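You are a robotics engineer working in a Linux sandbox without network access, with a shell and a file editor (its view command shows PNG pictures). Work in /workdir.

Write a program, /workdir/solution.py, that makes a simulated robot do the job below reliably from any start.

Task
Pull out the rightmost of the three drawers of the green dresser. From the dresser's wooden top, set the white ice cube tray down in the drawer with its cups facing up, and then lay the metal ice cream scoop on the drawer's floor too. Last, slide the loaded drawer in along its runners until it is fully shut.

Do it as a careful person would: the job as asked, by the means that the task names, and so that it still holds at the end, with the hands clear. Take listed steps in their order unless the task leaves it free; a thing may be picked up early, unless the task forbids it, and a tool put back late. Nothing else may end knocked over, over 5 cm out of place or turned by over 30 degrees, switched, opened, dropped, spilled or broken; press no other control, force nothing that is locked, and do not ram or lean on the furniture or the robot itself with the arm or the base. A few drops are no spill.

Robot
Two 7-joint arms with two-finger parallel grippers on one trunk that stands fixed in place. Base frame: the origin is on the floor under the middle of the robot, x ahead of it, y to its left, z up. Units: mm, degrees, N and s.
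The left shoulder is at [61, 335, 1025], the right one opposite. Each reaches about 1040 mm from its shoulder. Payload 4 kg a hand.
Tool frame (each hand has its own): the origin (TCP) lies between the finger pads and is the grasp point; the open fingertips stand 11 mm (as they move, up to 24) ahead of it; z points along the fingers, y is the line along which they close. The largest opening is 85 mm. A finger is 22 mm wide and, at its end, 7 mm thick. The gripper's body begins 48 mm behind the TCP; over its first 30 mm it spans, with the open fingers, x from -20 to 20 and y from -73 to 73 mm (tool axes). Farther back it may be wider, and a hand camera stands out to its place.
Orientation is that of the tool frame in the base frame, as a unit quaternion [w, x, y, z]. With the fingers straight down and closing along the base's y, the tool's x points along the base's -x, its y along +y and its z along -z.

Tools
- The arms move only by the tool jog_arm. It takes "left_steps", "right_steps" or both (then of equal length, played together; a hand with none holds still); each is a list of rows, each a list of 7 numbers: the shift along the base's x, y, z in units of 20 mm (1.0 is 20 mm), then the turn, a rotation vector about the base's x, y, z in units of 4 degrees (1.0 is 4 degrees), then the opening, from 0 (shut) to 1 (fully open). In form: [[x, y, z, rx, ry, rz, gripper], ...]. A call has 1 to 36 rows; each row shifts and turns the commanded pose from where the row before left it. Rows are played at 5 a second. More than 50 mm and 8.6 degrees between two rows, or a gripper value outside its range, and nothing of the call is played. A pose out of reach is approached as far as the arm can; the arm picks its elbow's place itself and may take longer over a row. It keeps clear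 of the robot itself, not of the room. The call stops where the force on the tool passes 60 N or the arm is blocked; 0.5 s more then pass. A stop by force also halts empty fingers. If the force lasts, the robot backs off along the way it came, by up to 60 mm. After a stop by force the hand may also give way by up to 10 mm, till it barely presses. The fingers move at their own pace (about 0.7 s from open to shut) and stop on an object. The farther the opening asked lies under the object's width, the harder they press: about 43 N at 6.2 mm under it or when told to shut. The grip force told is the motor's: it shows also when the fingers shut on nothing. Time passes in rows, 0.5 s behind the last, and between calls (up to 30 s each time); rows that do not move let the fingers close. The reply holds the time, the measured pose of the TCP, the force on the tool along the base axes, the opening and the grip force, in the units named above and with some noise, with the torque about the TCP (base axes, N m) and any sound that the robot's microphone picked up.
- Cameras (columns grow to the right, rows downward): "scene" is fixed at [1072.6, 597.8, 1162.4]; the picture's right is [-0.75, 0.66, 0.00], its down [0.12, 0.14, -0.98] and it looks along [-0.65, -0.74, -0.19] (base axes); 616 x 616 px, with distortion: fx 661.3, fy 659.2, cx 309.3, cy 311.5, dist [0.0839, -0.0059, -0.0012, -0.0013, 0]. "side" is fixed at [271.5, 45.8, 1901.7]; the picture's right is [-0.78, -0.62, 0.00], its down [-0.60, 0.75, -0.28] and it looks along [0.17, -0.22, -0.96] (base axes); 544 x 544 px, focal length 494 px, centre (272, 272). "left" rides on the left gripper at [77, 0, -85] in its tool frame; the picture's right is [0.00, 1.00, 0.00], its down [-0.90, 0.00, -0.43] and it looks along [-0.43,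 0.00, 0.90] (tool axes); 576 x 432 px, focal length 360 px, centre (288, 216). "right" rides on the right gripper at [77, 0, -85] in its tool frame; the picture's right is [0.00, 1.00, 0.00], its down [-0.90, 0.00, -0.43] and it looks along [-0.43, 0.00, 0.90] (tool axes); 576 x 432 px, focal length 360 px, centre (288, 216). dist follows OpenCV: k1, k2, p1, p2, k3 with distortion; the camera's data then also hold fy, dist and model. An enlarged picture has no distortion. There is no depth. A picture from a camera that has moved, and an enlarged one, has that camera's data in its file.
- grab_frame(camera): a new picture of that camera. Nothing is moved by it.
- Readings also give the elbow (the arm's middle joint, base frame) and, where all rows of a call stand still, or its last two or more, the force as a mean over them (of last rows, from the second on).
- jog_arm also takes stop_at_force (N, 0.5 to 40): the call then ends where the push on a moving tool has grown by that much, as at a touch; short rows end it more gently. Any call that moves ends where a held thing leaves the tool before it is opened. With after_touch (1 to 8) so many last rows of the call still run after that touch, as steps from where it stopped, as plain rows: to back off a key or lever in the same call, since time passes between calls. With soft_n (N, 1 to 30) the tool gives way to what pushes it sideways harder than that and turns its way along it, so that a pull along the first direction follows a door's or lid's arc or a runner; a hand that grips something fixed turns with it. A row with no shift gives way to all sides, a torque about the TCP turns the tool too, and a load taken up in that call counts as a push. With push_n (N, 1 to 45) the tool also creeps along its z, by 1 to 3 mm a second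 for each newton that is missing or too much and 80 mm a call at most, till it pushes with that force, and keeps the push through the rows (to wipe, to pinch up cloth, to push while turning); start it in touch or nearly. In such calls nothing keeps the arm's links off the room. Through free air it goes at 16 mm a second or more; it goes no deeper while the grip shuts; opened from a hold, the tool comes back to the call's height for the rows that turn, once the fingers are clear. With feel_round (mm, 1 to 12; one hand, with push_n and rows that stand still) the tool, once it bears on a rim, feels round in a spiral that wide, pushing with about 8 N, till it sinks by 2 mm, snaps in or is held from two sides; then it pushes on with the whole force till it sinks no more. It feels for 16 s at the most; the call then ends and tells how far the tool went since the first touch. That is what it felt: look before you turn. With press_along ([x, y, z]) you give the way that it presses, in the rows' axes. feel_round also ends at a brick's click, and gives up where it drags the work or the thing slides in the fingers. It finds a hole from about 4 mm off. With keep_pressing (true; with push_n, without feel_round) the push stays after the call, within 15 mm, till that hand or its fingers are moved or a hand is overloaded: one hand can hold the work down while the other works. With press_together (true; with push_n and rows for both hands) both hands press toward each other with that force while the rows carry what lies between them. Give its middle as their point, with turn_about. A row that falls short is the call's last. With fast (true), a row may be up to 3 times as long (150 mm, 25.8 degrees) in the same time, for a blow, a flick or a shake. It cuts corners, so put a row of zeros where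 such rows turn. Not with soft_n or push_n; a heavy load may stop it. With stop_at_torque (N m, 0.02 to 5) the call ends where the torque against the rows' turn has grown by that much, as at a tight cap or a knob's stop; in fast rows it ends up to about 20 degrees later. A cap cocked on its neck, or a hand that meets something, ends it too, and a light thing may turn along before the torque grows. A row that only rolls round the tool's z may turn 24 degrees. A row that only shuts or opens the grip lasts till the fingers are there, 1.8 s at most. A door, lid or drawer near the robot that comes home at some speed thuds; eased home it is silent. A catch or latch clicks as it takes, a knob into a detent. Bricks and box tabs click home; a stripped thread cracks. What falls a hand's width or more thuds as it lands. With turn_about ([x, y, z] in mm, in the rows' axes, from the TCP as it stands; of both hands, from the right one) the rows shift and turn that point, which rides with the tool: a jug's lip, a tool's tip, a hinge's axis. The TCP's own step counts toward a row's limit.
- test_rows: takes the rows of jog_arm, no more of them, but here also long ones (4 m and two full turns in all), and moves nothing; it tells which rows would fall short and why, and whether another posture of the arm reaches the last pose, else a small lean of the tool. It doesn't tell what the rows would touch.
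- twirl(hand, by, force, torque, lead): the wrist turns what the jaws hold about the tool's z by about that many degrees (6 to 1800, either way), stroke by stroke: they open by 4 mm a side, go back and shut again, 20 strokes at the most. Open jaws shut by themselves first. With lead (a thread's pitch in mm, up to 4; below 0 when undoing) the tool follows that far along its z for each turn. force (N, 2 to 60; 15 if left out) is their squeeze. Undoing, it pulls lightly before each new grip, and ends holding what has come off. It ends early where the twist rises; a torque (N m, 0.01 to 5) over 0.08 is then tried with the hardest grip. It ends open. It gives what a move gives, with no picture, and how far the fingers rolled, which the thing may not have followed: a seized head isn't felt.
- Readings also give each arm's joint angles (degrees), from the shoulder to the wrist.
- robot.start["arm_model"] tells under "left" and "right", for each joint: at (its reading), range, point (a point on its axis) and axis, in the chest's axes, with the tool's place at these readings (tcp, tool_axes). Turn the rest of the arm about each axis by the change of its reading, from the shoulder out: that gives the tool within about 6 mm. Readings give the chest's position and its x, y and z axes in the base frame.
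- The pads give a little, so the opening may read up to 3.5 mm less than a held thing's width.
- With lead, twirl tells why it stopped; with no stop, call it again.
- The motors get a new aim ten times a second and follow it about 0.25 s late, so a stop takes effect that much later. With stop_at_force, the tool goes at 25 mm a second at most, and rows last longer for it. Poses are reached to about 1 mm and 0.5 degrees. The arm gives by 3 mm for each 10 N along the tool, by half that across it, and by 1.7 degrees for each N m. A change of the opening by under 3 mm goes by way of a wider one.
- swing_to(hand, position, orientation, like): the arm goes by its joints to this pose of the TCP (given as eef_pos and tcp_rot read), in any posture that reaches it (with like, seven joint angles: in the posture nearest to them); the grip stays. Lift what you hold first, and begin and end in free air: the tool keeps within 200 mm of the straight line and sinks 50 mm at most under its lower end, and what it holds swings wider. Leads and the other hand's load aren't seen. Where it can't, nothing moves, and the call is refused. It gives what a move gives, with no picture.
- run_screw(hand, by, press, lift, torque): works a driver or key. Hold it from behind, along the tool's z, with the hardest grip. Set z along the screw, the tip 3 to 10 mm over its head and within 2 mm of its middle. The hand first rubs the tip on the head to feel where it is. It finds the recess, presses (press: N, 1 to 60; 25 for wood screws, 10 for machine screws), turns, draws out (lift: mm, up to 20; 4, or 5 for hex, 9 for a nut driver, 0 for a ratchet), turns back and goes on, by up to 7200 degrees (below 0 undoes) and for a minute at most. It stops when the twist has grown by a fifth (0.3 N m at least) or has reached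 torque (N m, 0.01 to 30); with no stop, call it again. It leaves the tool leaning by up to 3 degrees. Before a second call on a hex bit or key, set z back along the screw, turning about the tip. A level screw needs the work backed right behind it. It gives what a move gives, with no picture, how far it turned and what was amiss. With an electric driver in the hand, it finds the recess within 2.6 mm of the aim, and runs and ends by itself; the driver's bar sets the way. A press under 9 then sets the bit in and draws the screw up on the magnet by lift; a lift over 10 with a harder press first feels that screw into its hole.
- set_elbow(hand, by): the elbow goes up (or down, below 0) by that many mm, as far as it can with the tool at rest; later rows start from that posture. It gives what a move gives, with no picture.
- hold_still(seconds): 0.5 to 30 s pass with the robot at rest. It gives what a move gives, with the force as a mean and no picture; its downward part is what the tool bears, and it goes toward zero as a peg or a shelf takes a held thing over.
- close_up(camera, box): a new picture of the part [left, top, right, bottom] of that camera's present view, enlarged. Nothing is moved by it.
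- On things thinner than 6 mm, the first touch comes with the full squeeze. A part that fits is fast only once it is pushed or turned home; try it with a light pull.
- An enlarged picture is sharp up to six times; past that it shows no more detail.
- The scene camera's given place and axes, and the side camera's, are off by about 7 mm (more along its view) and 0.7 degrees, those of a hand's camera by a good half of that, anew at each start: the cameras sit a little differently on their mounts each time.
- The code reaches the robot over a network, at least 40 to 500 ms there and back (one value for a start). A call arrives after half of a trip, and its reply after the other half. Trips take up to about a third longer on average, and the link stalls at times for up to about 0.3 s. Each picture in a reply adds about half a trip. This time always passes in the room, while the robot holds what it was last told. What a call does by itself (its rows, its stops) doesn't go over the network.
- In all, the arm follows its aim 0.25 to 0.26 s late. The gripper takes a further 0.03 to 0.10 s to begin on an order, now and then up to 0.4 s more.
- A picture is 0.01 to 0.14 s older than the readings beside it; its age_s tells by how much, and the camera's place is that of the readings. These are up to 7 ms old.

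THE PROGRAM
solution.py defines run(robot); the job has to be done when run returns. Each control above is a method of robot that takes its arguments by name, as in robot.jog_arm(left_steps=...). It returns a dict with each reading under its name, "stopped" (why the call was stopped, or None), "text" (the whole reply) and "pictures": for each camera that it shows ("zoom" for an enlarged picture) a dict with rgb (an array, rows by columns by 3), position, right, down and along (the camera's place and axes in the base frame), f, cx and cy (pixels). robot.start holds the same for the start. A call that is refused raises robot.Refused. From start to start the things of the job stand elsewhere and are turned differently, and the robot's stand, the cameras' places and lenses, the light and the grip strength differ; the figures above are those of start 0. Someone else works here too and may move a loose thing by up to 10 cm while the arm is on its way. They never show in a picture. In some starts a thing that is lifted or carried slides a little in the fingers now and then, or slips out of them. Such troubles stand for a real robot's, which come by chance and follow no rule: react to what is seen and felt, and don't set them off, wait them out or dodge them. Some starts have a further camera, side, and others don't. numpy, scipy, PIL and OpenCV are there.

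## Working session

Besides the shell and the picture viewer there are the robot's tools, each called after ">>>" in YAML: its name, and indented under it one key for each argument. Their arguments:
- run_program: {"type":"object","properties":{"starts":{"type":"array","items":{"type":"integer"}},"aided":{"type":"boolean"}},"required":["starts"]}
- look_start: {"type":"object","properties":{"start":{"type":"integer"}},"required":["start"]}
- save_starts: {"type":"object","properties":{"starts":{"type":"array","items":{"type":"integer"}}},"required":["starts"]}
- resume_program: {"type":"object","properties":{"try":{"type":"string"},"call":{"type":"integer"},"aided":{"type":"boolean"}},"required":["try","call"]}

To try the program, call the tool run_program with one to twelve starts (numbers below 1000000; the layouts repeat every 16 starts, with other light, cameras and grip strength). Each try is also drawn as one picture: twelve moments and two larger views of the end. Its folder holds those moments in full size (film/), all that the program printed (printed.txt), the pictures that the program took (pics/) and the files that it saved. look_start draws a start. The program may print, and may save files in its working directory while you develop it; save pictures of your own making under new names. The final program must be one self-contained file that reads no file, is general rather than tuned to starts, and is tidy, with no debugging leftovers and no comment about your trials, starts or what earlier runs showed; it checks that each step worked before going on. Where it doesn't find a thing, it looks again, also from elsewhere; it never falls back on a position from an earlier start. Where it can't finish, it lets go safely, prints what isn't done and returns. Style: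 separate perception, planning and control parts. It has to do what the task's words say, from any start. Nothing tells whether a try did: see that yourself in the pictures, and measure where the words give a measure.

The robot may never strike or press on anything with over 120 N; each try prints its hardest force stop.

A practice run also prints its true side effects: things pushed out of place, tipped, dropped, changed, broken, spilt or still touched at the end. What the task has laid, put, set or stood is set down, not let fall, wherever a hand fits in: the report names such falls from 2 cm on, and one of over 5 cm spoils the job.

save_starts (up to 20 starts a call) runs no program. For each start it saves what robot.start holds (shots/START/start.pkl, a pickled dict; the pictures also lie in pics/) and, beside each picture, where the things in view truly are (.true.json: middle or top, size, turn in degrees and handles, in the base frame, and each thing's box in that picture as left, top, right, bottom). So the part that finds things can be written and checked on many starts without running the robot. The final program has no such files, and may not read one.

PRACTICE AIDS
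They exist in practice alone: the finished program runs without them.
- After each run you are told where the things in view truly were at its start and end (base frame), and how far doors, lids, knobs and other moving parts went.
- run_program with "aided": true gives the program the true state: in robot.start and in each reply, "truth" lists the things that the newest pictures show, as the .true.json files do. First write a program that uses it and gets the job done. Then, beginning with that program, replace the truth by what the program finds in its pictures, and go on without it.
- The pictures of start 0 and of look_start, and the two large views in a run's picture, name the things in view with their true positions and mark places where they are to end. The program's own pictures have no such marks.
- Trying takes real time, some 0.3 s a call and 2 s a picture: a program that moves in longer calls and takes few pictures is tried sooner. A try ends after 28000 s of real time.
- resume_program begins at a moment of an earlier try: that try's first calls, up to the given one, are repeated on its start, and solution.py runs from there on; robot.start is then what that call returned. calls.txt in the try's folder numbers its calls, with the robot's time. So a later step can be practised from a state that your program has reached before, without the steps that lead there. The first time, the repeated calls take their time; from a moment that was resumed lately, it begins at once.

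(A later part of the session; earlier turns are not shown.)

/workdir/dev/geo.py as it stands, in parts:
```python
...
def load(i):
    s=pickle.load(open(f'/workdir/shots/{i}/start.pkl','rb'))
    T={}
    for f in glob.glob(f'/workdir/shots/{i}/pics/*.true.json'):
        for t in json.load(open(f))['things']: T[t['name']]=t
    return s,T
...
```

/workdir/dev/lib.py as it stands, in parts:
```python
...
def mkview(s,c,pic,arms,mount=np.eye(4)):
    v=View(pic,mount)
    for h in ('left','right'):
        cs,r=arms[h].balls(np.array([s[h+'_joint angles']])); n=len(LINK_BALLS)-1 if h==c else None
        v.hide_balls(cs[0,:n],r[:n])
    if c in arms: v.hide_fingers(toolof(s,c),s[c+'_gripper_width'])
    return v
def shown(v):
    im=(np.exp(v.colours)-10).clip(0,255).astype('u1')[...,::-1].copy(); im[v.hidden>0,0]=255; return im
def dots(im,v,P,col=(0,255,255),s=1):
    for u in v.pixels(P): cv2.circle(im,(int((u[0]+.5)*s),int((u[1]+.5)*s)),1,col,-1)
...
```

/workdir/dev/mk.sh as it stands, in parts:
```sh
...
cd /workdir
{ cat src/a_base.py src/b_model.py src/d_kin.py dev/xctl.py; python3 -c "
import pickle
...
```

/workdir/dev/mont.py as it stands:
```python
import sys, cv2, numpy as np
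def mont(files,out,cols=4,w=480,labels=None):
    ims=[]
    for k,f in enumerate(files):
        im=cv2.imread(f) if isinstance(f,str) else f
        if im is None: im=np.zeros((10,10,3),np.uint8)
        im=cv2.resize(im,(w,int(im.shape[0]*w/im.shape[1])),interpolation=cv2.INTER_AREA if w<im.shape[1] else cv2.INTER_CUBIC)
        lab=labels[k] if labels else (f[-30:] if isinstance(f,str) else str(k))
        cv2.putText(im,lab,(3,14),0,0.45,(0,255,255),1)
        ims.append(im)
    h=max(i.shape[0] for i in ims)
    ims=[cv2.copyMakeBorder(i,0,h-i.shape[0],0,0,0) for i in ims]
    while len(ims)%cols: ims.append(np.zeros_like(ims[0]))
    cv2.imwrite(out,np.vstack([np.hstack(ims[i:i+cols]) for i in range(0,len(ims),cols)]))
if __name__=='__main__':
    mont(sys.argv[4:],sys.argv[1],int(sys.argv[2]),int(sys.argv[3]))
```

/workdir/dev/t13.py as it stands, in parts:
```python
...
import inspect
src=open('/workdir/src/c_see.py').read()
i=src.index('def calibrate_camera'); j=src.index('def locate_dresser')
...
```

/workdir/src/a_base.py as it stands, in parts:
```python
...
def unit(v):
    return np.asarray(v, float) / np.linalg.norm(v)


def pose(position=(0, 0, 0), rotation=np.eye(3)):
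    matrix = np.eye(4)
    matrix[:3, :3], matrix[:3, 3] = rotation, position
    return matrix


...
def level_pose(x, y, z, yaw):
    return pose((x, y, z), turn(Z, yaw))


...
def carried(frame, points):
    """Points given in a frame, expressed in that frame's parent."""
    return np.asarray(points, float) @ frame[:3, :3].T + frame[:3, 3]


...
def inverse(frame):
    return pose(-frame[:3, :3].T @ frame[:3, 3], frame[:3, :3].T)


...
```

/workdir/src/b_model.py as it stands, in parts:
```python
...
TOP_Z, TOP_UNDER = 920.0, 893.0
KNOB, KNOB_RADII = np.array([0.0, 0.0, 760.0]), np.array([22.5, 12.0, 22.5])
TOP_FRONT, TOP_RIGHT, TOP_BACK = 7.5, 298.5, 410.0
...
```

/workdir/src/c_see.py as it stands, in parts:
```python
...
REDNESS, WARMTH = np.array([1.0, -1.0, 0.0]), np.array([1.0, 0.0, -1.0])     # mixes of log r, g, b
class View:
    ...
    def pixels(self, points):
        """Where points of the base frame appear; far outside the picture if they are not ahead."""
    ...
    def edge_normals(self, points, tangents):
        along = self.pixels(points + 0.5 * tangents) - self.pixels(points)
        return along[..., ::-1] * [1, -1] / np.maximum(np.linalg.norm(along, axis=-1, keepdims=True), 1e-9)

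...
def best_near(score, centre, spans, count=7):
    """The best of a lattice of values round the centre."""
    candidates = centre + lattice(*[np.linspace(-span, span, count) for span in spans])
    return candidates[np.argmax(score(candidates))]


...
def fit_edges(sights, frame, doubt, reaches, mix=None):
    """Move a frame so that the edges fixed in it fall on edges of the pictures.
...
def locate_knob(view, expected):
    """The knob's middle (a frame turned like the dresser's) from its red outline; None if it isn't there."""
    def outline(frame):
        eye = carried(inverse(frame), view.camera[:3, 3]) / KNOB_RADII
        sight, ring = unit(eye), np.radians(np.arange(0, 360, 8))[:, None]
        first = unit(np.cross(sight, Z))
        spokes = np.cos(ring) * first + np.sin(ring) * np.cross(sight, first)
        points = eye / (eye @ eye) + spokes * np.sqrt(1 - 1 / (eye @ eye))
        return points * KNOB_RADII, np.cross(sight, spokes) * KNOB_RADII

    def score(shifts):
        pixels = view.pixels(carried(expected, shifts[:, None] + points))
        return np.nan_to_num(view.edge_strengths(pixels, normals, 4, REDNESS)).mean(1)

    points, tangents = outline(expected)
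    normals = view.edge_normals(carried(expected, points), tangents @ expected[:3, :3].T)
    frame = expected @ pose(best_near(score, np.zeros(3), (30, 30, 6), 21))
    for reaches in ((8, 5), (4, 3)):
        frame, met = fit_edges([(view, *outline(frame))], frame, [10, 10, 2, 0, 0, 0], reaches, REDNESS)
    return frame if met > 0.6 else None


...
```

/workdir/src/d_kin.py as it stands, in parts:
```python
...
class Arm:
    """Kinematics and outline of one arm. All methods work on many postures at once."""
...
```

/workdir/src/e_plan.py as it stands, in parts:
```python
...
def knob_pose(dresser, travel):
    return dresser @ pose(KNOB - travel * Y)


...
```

```bash
cd /workdir; cat src/f_control.py src/g_job.py; cat dev/trace.py dev/lib.py dev/build.sh
```

```text
# ================================================================================================
# Control
# ================================================================================================

class Hand:
    """One arm with its gripper and its camera."""

    def __init__(self, robot, readings, name):
        self.robot, self.readings, self.name = robot, readings, name
        self.arm = Arm(robot.start, name)
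        self.aim, self.opening = self.tool, FULL_OPENING        # what it was last told
        self.trail = []                                         # where it has been since its last swing
        self.rest = None
        picture = robot.start["pictures"][name]
        self.mount = calibrate_camera(picture, self.tool, self.width)
        self.lens = inverse(self.tool) @ View(picture).camera

    @property
    def tool(self):
        w, x, y, z = self.readings[self.name + "_tcp_rot"]
        return pose(self.readings[self.name + "_eef_pos"], Rotation.from_quat([x, y, z, w]).as_matrix())

    @property
    def angles(self):
        return np.array(self.readings[self.name + "_joint angles"])

    @property
    def width(self):
        return self.readings[self.name + "_gripper_width"]

    def balls(self, angles=None):
        centres, radii = self.arm.balls((self.angles if angles is None else angles)[None])
        return centres[0], radii

    def call(self, control, **arguments):
        """Use one of the robot's controls; tells whether it ran to its end."""
        try:
            self.readings.update(control(**arguments))
        except self.robot.Refused as refusal:
            raise Trouble(f"the {self.name} arm refused a move: {refusal}") from refusal
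        return not self.readings["stopped"]

    def jog(self, rows, **how):
        rows = [[*map(float, row), self.opening / FULL_OPENING] for row in rows]
        return all(self.call(self.robot.jog_arm, **{self.name + "_steps": rows[first:first + 36]}, **how)
                   for first in range(0, len(rows), 36))

    def move(self, goal, touch=7.0, step=12.0, **how):
        """Go straight to the pose, but stop at a touch of so many N; tells whether it got there."""
        shift, spin = difference(self.aim, goal)
        count = int(max(apart(self.aim, goal) / [step, 4])) + 1
        self.trail.append(self.aim)
        ran = self.jog([np.r_[shift / 20, spin / 4] / count] * count, stop_at_force=touch, **how)
        arrived = ran and (apart(self.tool, goal) < [3, 1.5]).all()
        self.aim = goal if arrived and "soft_n" not in how else self.tool
        return arrived

    def go(self, goal, **how):
        if not self.move(goal, **how) and (apart(self.tool, goal) > [4, 2]).any():
            raise Trouble(f"the {self.name} hand was held up")

    def grip(self, opening):
        self.opening = opening
        self.jog([np.zeros(6)])

    def swing(self, route):
        """Go through these postures, in stretches short enough to stay close to the way that was checked."""
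        self.trail = []
        for posture in route:
            count = int(np.abs(posture - self.angles).max() / 60) + 1
            for stop in np.linspace(self.angles, posture, count + 1)[1:]:
                goal = self.arm.forward(stop[None])[0][0]
                x, y, z, w = Rotation.from_matrix(goal[:3, :3]).as_quat().tolist()
                ran = self.call(self.robot.swing_to, hand=self.name, position=goal[:3, 3].tolist(),
                                orientation=[w, x, y, z], like=stop.tolist())
                self.aim = goal if ran else self.tool
                if not ran or np.abs(self.angles - stop).max() > 15:
                    raise Trouble(f"the {self.name} arm did not swing as planned")

    def picture(self):
        return self.robot.grab_frame(camera=self.name)["pictures"][self.name]

    def holds(self, thing):
        return thing.grip_widths[0] < self.width < thing.grip_widths[1]

    def lower(self, depth, touch=4.0):
        """Go down until something is felt; tells whether it was."""
        return not self.move(shifted(self.aim, -depth * Z), touch, step=4)

    def withdraw(self):
        """Take the empty hand up from where it let go, out of the drawer the way it came, and clear of the top."""
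        trail, self.trail = self.trail, []
        self.move(shifted(self.aim, 36 * Z))
        for place in reversed(trail):
            if self.aim[2, 3] < TOP_Z + 40 and place[2, 3] > self.aim[2, 3] - 3:
                self.move(place)
        rise = TOP_Z + 130 - self.aim[2, 3]
        if rise > 0:
            self.move(backed(self.aim, min(rise, 80)))
        self.grip(FULL_OPENING)


# ================================================================================================
# The job
# ================================================================================================

# Eyes and targets from which the camera searches the top (dresser's frame).
TOP_LOOKOUTS = [((-70, -60, 1400), (-70, 130, TOP_Z)), ((80, -20, 1270), (80, 190, TOP_Z)),
                ((-240, -40, 1270), (-260, 150, TOP_Z)), ((-60, 60, 1220), (-80, 280, TOP_Z))]


def drawer_lookouts(travel):
    return [((x, DRAWER_FRONT + 40 - travel, z), (x / 2, DRAWER_FRONT + 90 - travel, DRAWER_FLOOR))
            for x, z in ((0, 1130), (-130, 1060), (130, 1060))]


class Job:
    """The steps of the task, and what is known about the room so far."""

    def __init__(self, robot):
        self.robot, self.readings = robot, dict(robot.start)
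        self.hands = {name: Hand(robot, self.readings, name) for name in ("left", "right")}
        self.dresser, self.travel = None, 0.0
        self.places = {}        # the things' poses in the dresser's frame, by name
        self.active = None      # the hand that is away from its rest

    # ---- getting about

    def other(self, hand):
        return self.hands["right" if hand.name == "left" else "left"]

    def arms(self, path_travel=None):
        """What the planner needs of each arm, given that the other one is at rest."""
        travels = (self.travel if path_travel is None else path_travel, self.travel)
        return {name: (hand.angles, *[Room(hand.arm, self.dresser, travel, self.other(hand).balls(self.other(hand).rest))
                                      for travel in travels]) for name, hand in self.hands.items()}

    def park(self, hand):
        room = Room(hand.arm, self.dresser, self.travel, self.other(hand).balls())
        plan = choose_plan(rest_options(hand.name), {hand.name: (hand.angles, room, room)})
        if plan is None:
            raise Trouble(f"no way back to rest for the {hand.name} arm")
        hand.swing(plan.route)
        hand.rest, self.active = hand.angles, None

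    def begin(self, plan, purpose):
        """Swing the plan's hand to where its path begins."""
        if plan is None:
            raise Trouble(f"no safe way to {purpose}")
        hand = self.hands[plan.hand]
        if self.active not in (None, hand):
            self.park(self.active)
        self.active = hand
        hand.swing(plan.route)
        return hand

    # ---- looking

    def view(self, camera, picture):
        """A picture, with the robot's own parts blanked out."""
        own = self.hands.get(camera)
        view = View(picture, own.mount) if own and own.mount is not None else View(picture)
        for hand in self.hands.values():
            part = slice(LINKS.stop - 1) if hand is own else slice(None)
            view.hide_balls(*[values[part] for values in hand.balls()])
        if own:
            view.hide_fingers(own.tool, own.width)
        return view

    def look_from(self, eye, target):
        options = look_options(self.dresser, self.hands["right"].lens, eye, target)
        hand = self.begin(choose_plan(options, self.arms()), "look round")
        return self.view(hand.name, hand.picture())

    def spot(self, view, thing, surface, expected=None):
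        """Look for a thing in one view, and note where it is."""
        view = view.of_surface(self.dresser, surface, DRESSER_BOXES + drawer_boxes(self.travel))
        if thing is SCOOP and TRAY.name in self.places:
            view.hide_balls(carried(self.dresser @ self.places[TRAY.name], TRAY.balls[:, :3]), TRAY.balls[:, 3] + 4)
        place = find_thing(view, thing, self.dresser, surface, expected)
        if place is not None:
            self.places[thing.name] = place
        return place

    def find(self, thing):
        """Search the top and then the drawer, first from where the hand is."""
        surfaces = (TOP, drawer_floor(self.travel))
        lookouts = [TOP_LOOKOUTS[0], drawer_lookouts(self.travel)[0], *TOP_LOOKOUTS[1:], *drawer_lookouts(self.travel)[1:]]
        for lookout in ([None] if thing.name in self.places and self.active else []) + lookouts:
            view = self.look_from(*lookout) if lookout else self.view(self.active.name, self.active.picture())
            for surface in surfaces:
                if self.spot(view, thing, surface) is not None:
                    if thing is TRAY:
                        self.spot(view, SCOOP, TOP)
                    return self.places[thing.name]
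        raise Trouble(f"the {thing.name} is nowhere to be seen")

    def confirm(self, hand, thing, expected):
        """The thing's pose as the hand sees it now, if that is about as expected."""
        surface = TOP if expected[2, 3] > DRAWER_RIM else drawer_floor(self.travel)
        place = self.spot(self.view(hand.name, hand.picture()), thing, surface, expected)
        if place is None or (apart(place, expected) > [25, 10]).any():
            raise Trouble(f"the {thing.name} is not where it was")
        return place

    def see_knob(self, hand):
        """The knob's pose as the hand sees it now, which also tells how far the drawer is out."""
        knob = locate_knob(self.view(hand.name, hand.picture()), knob_pose(self.dresser, self.travel))
        if knob is None:
            raise Trouble("the drawer's knob is not in sight")
        self.travel = -carried(inverse(self.dresser), knob[:3, 3])[1]
        return knob

    # ---- the steps

    def get_ready(self):
        """Find the dresser, take both arms to their rests and make sure of the cameras."""
        sharp = None
        if self.dresser is None:
            views = {camera: self.view(camera, self.robot.start["pictures"][camera]) for camera in ("left", "right", "scene")}
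            rough = locate_dresser(views.values())
            sharp = refine_dresser([views[name] for name, hand in self.hands.items() if hand.mount is not None], rough)
            self.dresser = rough if sharp is None else sharp
        for hand in self.hands.values():
            if hand.rest is None:
                self.park(hand)
        for hand in self.hands.values():
            if hand.mount is None:
                hand.grip(FULL_OPENING)
                hand.mount = calibrate_camera(hand.picture(), hand.tool, hand.width)
            if hand.mount is None:
                raise Trouble(f"the {hand.name} camera does not make out its fingers")
        for x, y in ((100, -160), (40, -60), (180, -100)):
            if sharp is None:
                sharp = refine_dresser([self.look_from((x, y, 1350), (x, 0, TOP_Z))], self.dresser)
        if sharp is None:
            raise Trouble("the edges of the dresser's top are not made out")
        self.dresser = sharp

    def slide_drawer(self, ends, touch):
        """Take the knob and slide the drawer to one of these travels; tells whether it met a stop on the way."""
        plan = choose_plan(knob_options(self.dresser, self.travel, ends), self.arms(0))
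        hand = self.begin(plan, "reach the knob")
        grip, end = plan.option.detail
        taken = self.see_knob(hand) @ grip
        try:
            hand.go(backed(taken, 40))
            hand.go(taken)
            hand.grip(0)
            if not 35 < hand.width < 52:
                raise Trouble("the fingers missed the knob")
            inwards = self.dresser[:3, 1]
            hand.move(shifted(hand.aim, (self.travel - end) * inwards), touch, step=8, soft_n=8)
            stopped = bool(self.readings["stopped"])
            self.travel -= (hand.tool - taken)[:3, 3] @ inwards
        finally:
            hand.grip(FULL_OPENING)
            hand.move(backed(hand.aim, KNOB_STANDOFF))
        self.see_knob(hand)
        return stopped

    def open_drawer(self):
        wanted = greatest_travel(self.dresser)
        self.slide_drawer([wanted, wanted - 8], touch=25)
        if self.travel < wanted - 14:
            raise Trouble("the drawer did not come out far enough")

    def shut_drawer(self):
        if not self.slide_drawer([-8], touch=18) or self.travel > 4:
            raise Trouble("the drawer is not fully shut")

    def pick_up(self, hand, thing, plan):
        """Home in on the thing with two looks, and grip it."""
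        grasp = plan.option.detail.grasp
        place = plan.option.detail.start
        hand.go(plan.option.path[1])
        for _ in range(2):
            place = self.confirm(hand, thing, place)
            hand.opening = grasp.opening
            hand.go(self.dresser @ place @ shifted(grasp.tool, -34 * grasp.approach))
        hand.go(self.dresser @ place @ grasp.tool, touch=4, step=4)
        hand.grip(0)
        if not hand.holds(thing):
            raise Trouble(f"the fingers missed the {thing.name}")
        return place

    def carry(self, hand, thing, grasp, frames):
        """Take the held thing through these poses, and down on to the last one."""
        for frame in frames[:-1]:
            arrived = hand.move(self.dresser @ frame @ grasp.tool)
            self.places[thing.name] = frame
            if not hand.holds(thing):
                raise Trouble(f"the {thing.name} slipped out of the fingers")
            if not arrived:
                raise Trouble(f"the {thing.name} was held up on its way")
        height = (frames[-1] @ grasp.tool)[2, 3]
        for touch in (4, 12):
            hand.lower(hand.aim[2, 3] - height + 8, touch)
            if not hand.holds(thing):
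                raise Trouble(f"the {thing.name} slipped out of the fingers")
            if hand.tool[2, 3] < height + 5:
                return
        raise Trouble(f"the {thing.name} did not get down to the wood")

    def shift(self, thing):
        """Move the thing once, into the drawer if it can be done; tells whether it was set down there."""
        start = self.find(thing)
        obstacles = [(carried(self.places[other.name], other.balls[:, :3]), other.balls[:, 3])
                     for other in (TRAY, SCOOP) if other is not thing and other.name in self.places]
        plan = Carrier(thing, start, self.travel, obstacles).plan(self.dresser, self.arms())
        hand = self.begin(plan, f"move the {thing.name}")
        grasp, _, frames, stowed = plan.option.detail
        try:
            place = self.pick_up(hand, thing, plan)
            taken = len(hand.trail)
            try:
                self.carry(hand, thing, grasp, [shifted(place, LIFT * Z), *frames[1:]])
            except Trouble:
                if hand.holds(thing):
                    for tool in hand.trail[:taken:-1]:
                        hand.move(tool, touch=12)
                    hand.lower(hand.aim[2, 3] - DRAWER_FLOOR)
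                raise
        finally:
            if hand.opening < FULL_OPENING:
                hand.grip(grasp.opening)
                hand.withdraw()
        self.places[thing.name] = frames[-1]
        return stowed

    def put_away(self, thing):
        if not self.shift(thing) and not self.shift(thing):
            raise Trouble(f"the {thing.name} cannot be carried into the drawer from where it lies")
        expected, floor = self.places[thing.name], drawer_floor(self.travel)
        for lookout in [None, *drawer_lookouts(self.travel)]:
            view = self.look_from(*lookout) if lookout else self.view(self.active.name, self.active.picture())
            if self.spot(view, thing, floor, expected) is not None:
                return
        raise Trouble(f"the {thing.name} is not seen lying in the drawer")

    def clear_hands(self):
        if self.active:
            self.park(self.active)


def attempt(step, tries):
    """Do a step, afresh each time it meets with trouble; tells whether it was done."""
    for _ in range(tries):
        try:
            step()
            return True
        except Trouble as trouble:
            print("Trouble:", trouble)
    return False


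def run(robot):
    job = Job(robot)
    steps = [("find the dresser", job.get_ready, 2),
             ("pull out the drawer", job.open_drawer, 3),
             ("set the ice cube tray down in the drawer", lambda: job.put_away(TRAY), 8),
             ("lay the ice cream scoop in the drawer", lambda: job.put_away(SCOOP), 8),
             ("shut the drawer", job.shut_drawer, 3)]
    while steps and attempt(*steps[0][1:]):
        steps.pop(0)
    attempt(job.clear_hands, 2)
    print("Not done: " + "; ".join(name for name, _, _ in steps) if steps else "The job is done.")


# ---- development tracing (not part of the final program)
import pickle, time, traceback
np.set_printoptions(precision=1, suppress=True, linewidth=200)
_J = {}
def _D(T):
    j = _J.get('job'); T = inverse(j.dresser) @ T if j and j.dresser is not None else T
    return T[:3, 3]
def _sp(f): return None if f is None else np.r_[f[:3, 3], yaw_of(f)]
def _truth(rep):
    for t in rep.get('truth') or []:
        if t['name'].startswith('ice') and _J.get('job') and _J['job'].dresser is not None:
            print('         truth', t['name'][-5:], _sp(inverse(_J['job'].dresser) @ level_pose(*t['centre'][:2], t['foot_top_z'][0], t['yaw'])), 'tilt', t['tilt'])
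        if 'now' in t: print('         truth drawer', t['now'], end=';')
class _Proxy:
    def __init__(s, r): s.r = r; s.n = 0; s.start = r.start; s.Refused = r.Refused; s.last = None
    def __getattr__(s, name):
        def f(**k):
            s.n += 1; rep = getattr(s.r, name)(**k); s.last = rep
            if name == 'grab_frame':
                j = _J['job']; h = j.hands.get(k['camera'])
                print('  [%d] picture' % s.n, k['camera'], (inverse(h.tool) @ View(rep['pictures'][h.name]).camera)[:3, 3] if h else ''); _truth(rep)
                pickle.dump(dict(readings={a: b for a, b in j.readings.items() if a not in ('pictures', 'text')}, camera=k['camera'], picture=rep['pictures'][k['camera']],
                                 mount=h.mount if h else None, dresser=j.dresser, travel=j.travel, places=dict(j.places), truth=rep.get('truth')), open('look%03d.pkl' % s.n, 'wb'))
            return rep
        return f
def _wrap(cls, name, show):
    old = getattr(cls, name) if isinstance(cls, type) else cls[name]
    def new(*a, **k):
        t0 = time.process_time(); r = old(*a, **k); text = show(r, *a, **k)
        if text: print(text + (' (cpu %.0f)' % (time.process_time() - t0) if time.process_time() - t0 > 2 else ''))
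        return r
    if isinstance(cls, type): setattr(cls, name, new)
    else: cls[name] = new
def _state(h):
    r = h.readings; extra = [l[:130] for l in r['text'].split('\n') if l.strip() and not l.startswith(('left_', 'right_', 'time_s', 'chest', 'left joints', 'right joints'))]
    return '  [%d] t%.0f %s %s F%s w%.1f %s' % (h.robot.n, r['time_s'], h.name[0], _D(h.tool), np.array(r[h.name + '_wrist_force']), h.width, ' | '.join(extra))
_wrap(Hand, 'move', lambda r, h, goal, *a, **k: _state(h) + ' move %s off%s' % ('ok' if r else 'SHORT', apart(h.tool, goal)))
_wrap(Hand, 'grip', lambda r, h, o: _state(h) + ' grip %d' % o)
_wrap(Hand, 'swing', lambda r, h, route: _state(h) + ' swing x%d dq %.1f' % (len(route), np.abs(h.angles - route[-1]).max()))
_wrap(Job, 'spot', lambda r, j, v, th, su, e=None: '      spot %s z%d -> %s%s' % (th.name[-5:], su.z, _sp(r), '' if e is None else ' exp %s' % _sp(e)))
_wrap(Job, 'see_knob', lambda r, j, h: '      knob %s' % _D(r))
_wrap(Job, 'get_ready', lambda r, j: '      dresser %s' % _sp(j.dresser))
def _desc(p, *a):
    if p is None: return '      PLAN none'
    t = p.option.detail; g = t.grasp; f = t.frames
    return '      PLAN %s cost %.0f %s g%.0f tcp%s lean%s closing %s entry%s goal%s' % (p.hand, p.cost, 'DRAWER' if t.stowed else 'stage', g.cost, g.tool[:2, 3].round(), np.degrees(np.arcsin(g.tool[:2, 2])).round(), 'xy'[np.abs(g.tool[:2, 1]).argmax()], _sp(f[3]), _sp(f[-1]))
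_wrap(Carrier, 'plan', _desc)
_wrap(globals(), 'settle', lambda r, v, th, f: '         settle %s %s close %.2f share %.2f' % (th.name[-5:], _sp(inverse(_J['job'].dresser) @ r[0]), r[1], likeness(v, th, r[0][None])[2][0]))
_wrap(globals(), 'fit_tray', lambda r, *a: '         met %.2f' % r[1] if r[1] < .85 else '')
_init = Job.__init__
def _init2(s, robot): _J['job'] = s; s.dresser = None; _init(s, robot)
Job.__init__ = _init2
_run = run
def run(robot):
    pickle.dump({k: robot.start[k] for k in ('arm_model', 'chest position', 'chest axes')}, open('model.pkl', 'wb'))
    try: _run(_Proxy(robot))
    except Exception: traceback.print_exc(file=__import__('sys').stdout)
import sys,os,time,pickle,json,glob; sys.path.insert(0,'/workdir/dev')
from geo import load,frame,loadpic
from mont import mont
exec(''.join(open(f'/workdir/src/{n}.py').read() for n in ('a_base','b_model','c_see','d_kin','e_plan')))
np.set_printoptions(precision=1,suppress=True,linewidth=200)
STARTS=sorted(map(int,os.listdir('/workdir/shots')))
def toolof(s,h):
    q=s[h+'_tcp_rot']; return pose(s[h+'_eef_pos'],Rotation.from_quat([*q[1:],q[0]]).as_matrix())
def mkview(s,c,pic,arms,mount=np.eye(4)):
    v=View(pic,mount)
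    for h in ('left','right'):
        cs,r=arms[h].balls(np.array([s[h+'_joint angles']])); n=len(LINK_BALLS)-1 if h==c else None
        v.hide_balls(cs[0,:n],r[:n])
    if c in arms: v.hide_fingers(toolof(s,c),s[c+'_gripper_width'])
    return v
def shown(v):
    im=(np.exp(v.colours)-10).clip(0,255).astype('u1')[...,::-1].copy(); im[v.hidden>0,0]=255; return im
def dots(im,v,P,col=(0,255,255),s=1):
    for u in v.pixels(P): cv2.circle(im,(int((u[0]+.5)*s),int((u[1]+.5)*s)),1,col,-1)
def setup(i,cams=('left','right')):
    s,T=load(i); h,a,u=frame(T); D=level_pose(h[0],h[1],0,-135); arms={h:Arm(s,h) for h in ('left','right')}
    M=pickle.load(open('/workdir/dev/mounts.pkl','rb'))[i]
    V={c:mkview(s,c,s['pictures'][c],arms,M[c] if M.get(c) is not None else np.eye(4)) for c in cams}
    return s,T,D,arms,V
#!/bin/bash
cd /workdir
cat src/[a-g]_*.py > solution.py
[ "$1" = trace ] && cat dev/trace.py >> solution.py
python3 -c "import ast;ast.parse(open('solution.py').read())" && wc -l solution.py
```

```bash
cd /workdir; ls runs runs/010_start0 runs/010_start0/pics; cat runs/010_start0/printed.txt | cut -c1-260
```

```text
runs:
002_start0
003_start0
004_start0
005_start0
006_start0
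007_start0
010_start0

runs/010_start0:
calls.txt
film
film.png
look006.pkl
look008.pkl
look010.pkl
model.pkl
pics
printed.txt
solution.py

runs/010_start0/pics:
000_left.json
000_left.png
000_right.json
000_right.png
000_scene.json
000_scene.png
000_side.json
000_side.png
009_left.json
009_left.png
011_left.json
011_left.png
014_left.json
014_left.png
  [2] t8 l [-268.  -681.7 1199.8] F[0.7 0.1 0.1] w85.1  swing x1 dq 0.3
  [3] t11 r [ 429.1    8.  1199.8] F[-1.1  0.1  0.3] w85.5  swing x1 dq 1.3
      dresser [ 546.  -180.1    0.  -134.7] (cpu 3)
  [5] t19 l [-51.7 -52.8 773.2] F[-0.2 -0.1  0.9] w85.1  swing x1 dq 1.9
  [6] picture left [ 76.   -0.6 -83.8]
         truth drawer 0.0;         truth  tray [160.8 185.7 920.  -92.3] tilt 0
         truth scoop [-101.1  146.2  920.  -150.3] tilt 0
         truth drawer 0.0;Trouble: the drawer's knob is not in sight
  [7] t22 l [-51.9 -52.8 773.4] F[ 0.8 -0.7 -0.6] w85.1  swing x1 dq 1.9
  [8] picture left [ 76.   -0.8 -83.6]
         truth drawer 0.0;         truth  tray [160.8 185.7 920.  -92.3] tilt 0
         truth scoop [-101.1  146.2  920.  -150.3] tilt 0
         truth drawer 0.0;Trouble: the drawer's knob is not in sight
  [9] t24 l [-51.9 -52.8 773.4] F[-1.1 -0.3  0.5] w85.1  swing x1 dq 1.9
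  [10] picture left [ 75.9  -0.9 -83.6]
         truth drawer 0.0;         truth  tray [160.8 185.7 920.  -92.3] tilt 0
         truth scoop [-101.1  146.2  920.  -150.3] tilt 0
         truth drawer 0.0;Trouble: the drawer's knob is not in sight
  [12] t33 l [-268.5 -682.1 1200. ] F[0.1 0.1 0.3] w85.1  swing x1 dq 0.9
Not done: pull out the drawer; set the ice cube tray down in the drawer; lay the ice cream scoop in the drawer; shut the drawer
```

```bash
cd /workdir; cat >> dev/lib.py <<'E'
def lookview(path):
    L=pickle.load(open(path,'rb')); d=os.path.dirname(path); M=pickle.load(open(d+'/model.pkl','rb'))
    arms={h:Arm(M,h) for h in ('left','right')}
    return L,mkview(L['readings'],L['camera'],L['picture'],arms,L['mount'] if L['mount'] is not None else np.eye(4))
E
cat > dev/k1.py <<'E'
from lib import *
L,v=lookview(sys.argv[1])
exp=knob_pose(L['dresser'],L['travel'])
im=cv2.resize(shown(v),None,fx=2,fy=2)
eye = carried(inverse(exp), v.camera[:3, 3]) / KNOB_RADII
sight, ring = unit(eye), np.radians(np.arange(0, 360, 8))[:, None]
first = unit(np.cross(sight, Z))
spokes = np.cos(ring) * first + np.sin(ring) * np.cross(sight, first)
points = (eye / (eye @ eye) + spokes * np.sqrt(1 - 1 / (eye @ eye)))*KNOB_RADII
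tang=np.cross(sight,spokes)*KNOB_RADII
dots(im,v,carried(exp,points),s=2)
n=v.edge_normals(carried(exp,points),tang@exp[:3,:3].T); px=v.pixels(carried(exp,points))
print('outward',((px-px.mean(0))*n).sum(1).mean())
print([t for t in L['truth'] if 'handles' in t or 'now' in t])
cv2.imwrite('/tmp/k.png',im)
E
cd dev; python3 k1.py ../runs/010_start0/look006.pkl
```

```text
outward -35.04520262362531
[{'name': 'right dresser drawer', 'centre': [653.0, -285.0, 736.0], 'handles': [[547.0, -179.0, 760.0]], 'moves': 'slides', 'axis': [-0.71, 0.71, 0.0], 'now': 0.0, 'shut_open': [0.0, 280.0]}, {'name': 'ice cream scoop', 'centre': [721.0, -211.0, 933.0], 'size': [190.0, 48.0, 26.0], 'yaw': 75.0, 'tilt': 0, 'foot_top_z': [920.0, 946.0], 'handles': [[709.0, -252.0, 933.0]]}, {'name': 'right dresser door', 'centre': [569.0, -203.0, 371.0], 'handles': [[400.0, -325.0, 420.0]], 'moves': 'turns', 'axis': [0.0, 0.0, -1.0], 'pivot': [737.0, -31.0, 400.0], 'now': 0.0, 'shut_open': [0.0, 100.0]}]
```

View /tmp/k.png

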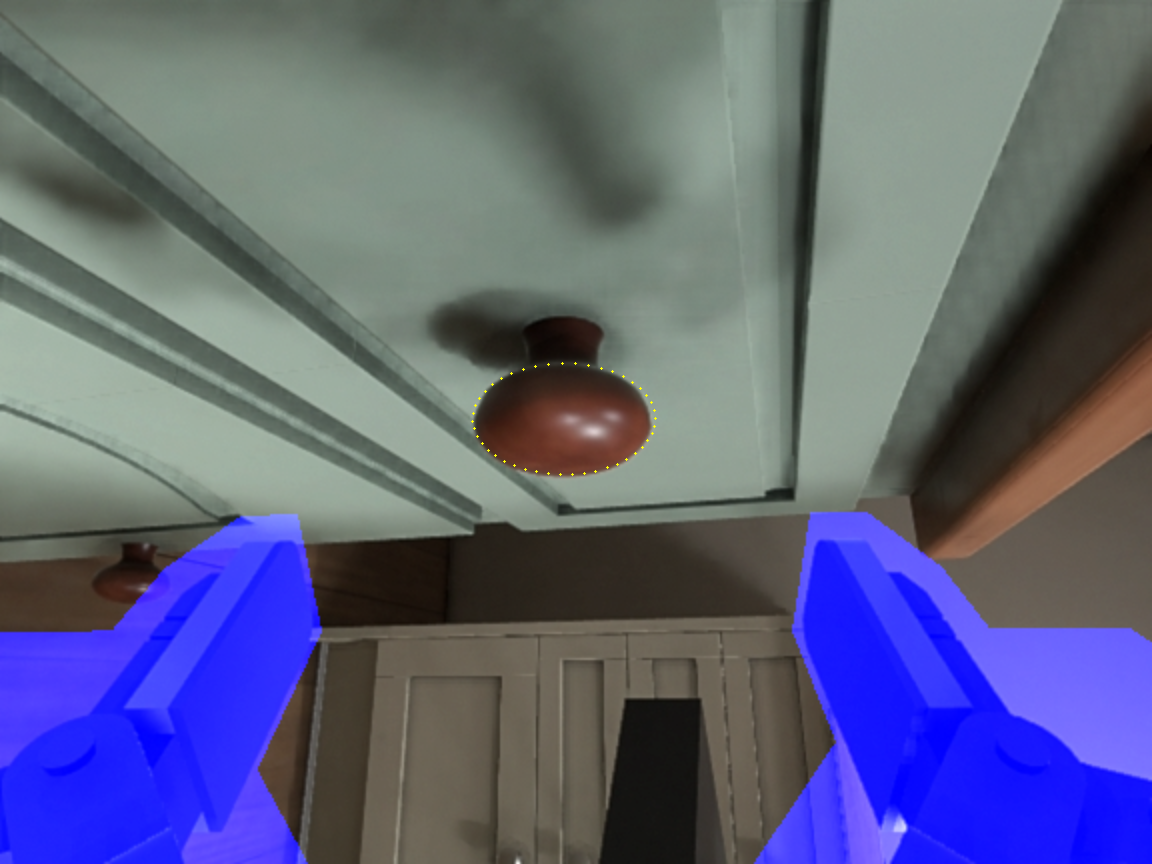

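```bash
cd /workdir; python3 - <<'E'
p='src/c_see.py'; s=open(p).read()
s=s.replace("return points * KNOB_RADII, np.cross(sight, spokes) * KNOB_RADII","return points * KNOB_RADII, np.cross(spokes, sight) * KNOB_RADII / KNOB_RADII.max()")
open(p,'w').write(s)
E
cat > dev/k2.py <<'E'
from lib import *
ims=[]
for f in sys.argv[1:]:
    L,v=lookview(f)
    exp=knob_pose(L['dresser'],L['travel'])
    for off in ((0,0,0),(12,-15,0),(-10,20,0)):
        t0=time.time(); k=locate_knob(v,exp@pose(off))
        print(f[-11:],None if k is None else (inverse(L['dresser'])@k)[:3,3], None if k is None else k[:3,3],round(time.time()-t0,2))
E
cd dev; python3 k2.py ../runs/010_start0/look006.pkl; cat ../shots/0/pics/000_scene.true.json | head -c 600
```

```text
look006.pkl [  6.7   1.8 757.6] [ 542.5 -186.1  757.6] 0.24
look006.pkl [  6.7   1.8 757.6] [ 542.5 -186.1  757.6] 0.16
look006.pkl [  6.7   1.8 757.7] [ 542.5 -186.1  757.7] 0.15
{"time_s": 0.0, "things": [{"name": "right dresser drawer", "centre": [653.0, -285.0, 736.0], "handles": [[547.0, -179.0, 760.0]], "moves": "slides", "axis": [-0.71, 0.71, 0.0], "now": 0.0, "shut_open": [0.0, 280.0], "box": [152, 353, 243, 614]}, {"name": "ice cube tray", "centre": [565.0, -425.0, 936.0], "size": [270.0, 105.0, 32.0], "yaw": 133.0, "tilt": 0, "foot_top_z": [920.0, 952.0], "box": [45, 302, 220, 332]}, {"name": "ice cream scoop", "centre": [721.0, -211.0, 933.0], "size": [190.0, 48.0, 26.0], "yaw": 75.0, "tilt": 0, "foot_top_z": [920.0, 946.0], "handles": [[709.0, -252.0, 933.0]
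```

```bash
cd /workdir; ls runs/003_start0/pics | grep png; cat > dev/k3.py <<'E'
from lib import *
import re
L,v=lookview('../runs/010_start0/look006.pkl')
exp=level_pose(547,-179,760,-135)
im=cv2.resize(shown(v)[140:260,220:345],None,fx=8,fy=8,interpolation=cv2.INTER_CUBIC)
def outline(frame,R):
    eye = carried(inverse(frame), v.camera[:3, 3]) / R
    sight, ring = unit(eye), np.radians(np.arange(0, 360, 8))[:, None]
    first = unit(np.cross(sight, Z))
    spokes = np.cos(ring) * first + np.sin(ring) * np.cross(sight, first)
    points = eye / (eye @ eye) + spokes * np.sqrt(1 - 1 / (eye @ eye))
    return points * R, np.cross(spokes,sight) * R/R.max()
print(carried(inverse(exp),v.camera[:3,3]))
for R in ([22.5,12,22.5],[22,12.5,22],[22,13,22],[21.5,13,21.5]):
  R=np.array(R)
  for mix in (None,REDNESS):
    f=exp
    for reaches in ((8,5),(4,3)): f,met=fit_edges([(v,*outline(f,R))],f,[10,10,2,0,0,0],reaches,mix)
    print(R,mix,(inverse(exp)@f)[:3,3],met)
for u in v.pixels(carried(exp,outline(exp,np.array([22,13,22]))[0])): cv2.circle(im,(int((u[0]+.5-220)*8),int((u[1]+.5-140)*8)),2,(0,255,255),-1)
cv2.imwrite('/tmp/k.png',im)
E
cd dev; python3 k3.py
```

```text
000_left.png
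000_right.png
000_scene.png
000_side.png
006_left.png
009_left.png
011_left.png
013_scene.png
015_left.png
022_scene.png
025_scene.png
026_side.png
027_left.png
033_right.png
037_right.png
038_scene.png
[-159.3  -62.6   46.3]
[22.5 12.  22.5] None [ 5.1  0.9 -1.4] 0.8666666666666667
[22.5 12.  22.5] [ 1. -1.  0.] [ 8.2  1.9 -2.4] 0.9333333333333333
[22.  12.5 22. ] None [ 3.6  0.6 -1. ] 0.8888888888888888
[22.  12.5 22. ] [ 1. -1.  0.] [ 7.6  1.7 -2.2] 1.0
[22 13 22] None [ 5.3  1.3 -1.5] 0.8666666666666667
[22 13 22] [ 1. -1.  0.] [ 9.2  2.3 -2.6] 0.9777777777777777
[21.5 13.  21.5] None [ 2.2  0.2 -0.6] 0.9777777777777777
[21.5 13.  21.5] [ 1. -1.  0.] [ 6.7  1.4 -1.9] 0.9333333333333333
```

View /tmp/k.png

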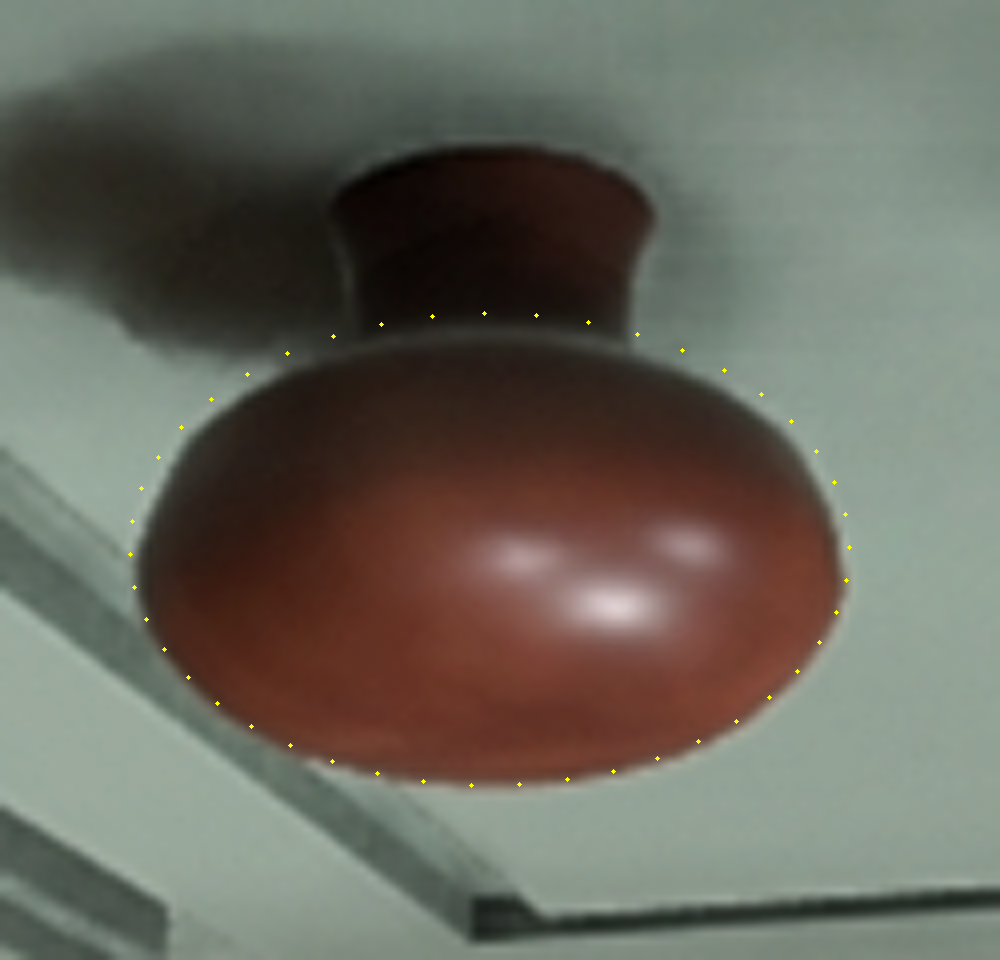

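```bash
cd /workdir; python3 - <<'E'
p='src/c_see.py'; s=open(p).read()
s=s.replace("""    frame = expected @ pose(best_near(score, np.zeros(3), (30, 30, 6), 21))
    for reaches in ((8, 5), (4, 3)):
        frame, met = fit_edges([(view, *outline(frame))], frame, [10, 10, 2, 0, 0, 0], reaches, REDNESS)""","""    frame = expected @ pose(best_near(score, np.zeros(3), (12, 36, 2), 19))
    for reaches in ((8, 5), (4, 3)):
        frame, met = fit_edges([(view, *outline(frame))], frame, [4, 10, 1, 0, 0, 0], reaches)""")
open(p,'w').write(s)
p='src/b_model.py'; s=open(p).read()
s=s.replace("np.array([22.5, 12.0, 22.5])","np.array([21.5, 12.0, 21.5])")
open(p,'w').write(s)
E
cd dev; python3 k2.py ../runs/010_start0/look006.pkl; ./build.sh trace
```

```text
look006.pkl [ -2.3  -1.2 760.3] [ 546.7 -177.6  760.3] 0.25
look006.pkl [ -2.3  -1.2 760.3] [ 546.7 -177.6  760.3] 0.14
look006.pkl [ -2.3  -1.2 760.3] [ 546.7 -177.6  760.3] 0.13
1346 solution.py
```

>>> run_program:
  starts: [0]
  aided: true

```text
start 0: the program ran to its end; ended at 460 s after 150 calls; force stops 0; side effects: none; picture: runs/011_start0/film.png
truly, at the start (base frame, mm): right dresser drawer middle [653.0, -285.0, 736.0], slid to 0.0 (shut 0.0, open 280.0); ice cube tray middle [565.0, -425.0, 936.0], turned 133.0 degrees; ice cream scoop middle [721.0, -211.0, 933.0], turned 75.0 degrees; honey jar middle [704.0, -491.0, 1307.0], turned -135.0 degrees; lid middle [704.0, -491.0, 1351.0], turned -135.0 degrees
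truly, at the end (base frame, mm): right dresser drawer middle [653.0, -285.0, 736.0], slid to -0.0 (shut 0.0, open 280.0); ice cube tray middle [619.0, -330.0, 704.0], turned 45.0 degrees; ice cream scoop middle [779.0, -213.0, 701.0], turned 136.0 degrees
truly, parts that move: right dresser drawer slides from 0 (shut) to 280 (open) mm: 0 at the start, 0 to 265.4 on the way, -0 at the end; right dresser door turns from 0 (shut) to 100 (open) degrees: 0 at the start, 0 to 0 on the way, 0 at the end
 -0.2 -0.8] w42.0  move ok off[0.6 0.3]
  [131] t401 r [-127.2  -77.9  991.5] F[-0.6 -0.7  0. ] w42.0  move ok off[1.6 0.2]
  [132] t404 r [-119.1  -81.  1048.1] F[ 0.   0.5 -0.1] w42.0  move ok off[1.2 0.3]
  [133] t406 r [-119.1  -80.9 1048.2] F[ 0.1  1.2 -0.1] w85.0  grip 85
  [134] picture right [ 76.1   0.8 -83.6]
         truth drawer 265.4;         truth  tray [  54.5 -107.8  688.   179.7] tilt 0
         truth scoop [-141.2  -76.3  687.   -89.3] tilt 1
         settle scoop [   1.  -126.5  688.    10.7] close 0.96 share 0.31
         settle scoop [-140.   -79.8  688.   -89. ] close 0.73 share 1.00
      spot scoop z688 -> None exp [-140.   -70.5  688.   -90. ]
  [135] t411 r [ 429.1    7.  1200.4] F[-0.3 -0.4  0.3] w85.0  swing x1 dq 0.4
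  [137] t417 l [  -0.  -188.1 1018.5] F[-0.1  0.  -0.1] w84.9  swing x1 dq 1.4
  [138] picture left [ 76.    0.5 -83.7]
         truth drawer 265.4;         truth  tray [  54.5 -107.8  688.   179.7] tilt 0
         truth scoop [-141.2  -76.3  687.   -89.3] tilt 1
         settle scoop [-138.   -81.9  688.   -89.8] close 0.77 share 1.00
         settle scoop [-139.   -81.2  688.   -91.5] close 0.77 share 1.00
      spot scoop z688 -> [-139.   -81.2  688.   -91.5] exp [-140.   -70.5  688.   -90. ]
  [140] t427 l [ -51.8 -319.   773.9] F[ 0.1 -0.3  0.6] w84.9  swing x2 dq 0.6
  [141] picture left [ 77.7   1.1 -83.1]
         truth drawer 265.4;         truth  tray [  54.5 -107.8  688.   179.7] tilt 0
         truth scoop [-141.2  -76.3  687.   -89.3] tilt 1
      knob [  -3.2 -265.7  758.3]
  [142] t430 l [ -31.2 -293.3  765.5] F[1.1 0.3 0.1] w84.9  move ok off[0.9 0.3]
  [143] t433 l [  -2.9 -265.4  758.7] F[-1.1 -0.3  0.1] w84.9  move ok off[0.6 0.3]
  [144] t435 l [  -3.2 -265.2  760. ] F[-0.4 -1.3  3.8] w43.0  grip 0
  [145] t447 l [ -1.2   0.8 760. ] F[-1.  -0.7  1.3] w43.0 heard: thud | stopped in row 35 (left hand): the force on the tool changed by as much as was asked; the commanded pose now lies on the row's lin move SHORT off[7.7 0.7]
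  [146] t448 l [ -1.3   0.7 759.7] F[-1.2 -0.2  0.4] w85.2  grip 85
  [147] t452 l [-52.3 -51.1 773.7] F[-0.5 -0.3 -0.1] w85.2  move ok off[0.9 0.1]
  [148] picture left [ 77.6   1.2 -83.4]
         truth drawer -0.0;         truth  tray [ 55.3 157.3 688.  179.7] tilt 0
         truth scoop [-140.4  188.9  687.   -89.3] tilt 1
         truth drawer 0.0;      knob [ -1.6  -0.2 758.3]
  [150] t460 l [-268.8 -681.5 1199.7] F[ 0.6  0.8 -0.3] w85.2  swing x1 dq 1.7
The job is done.
```

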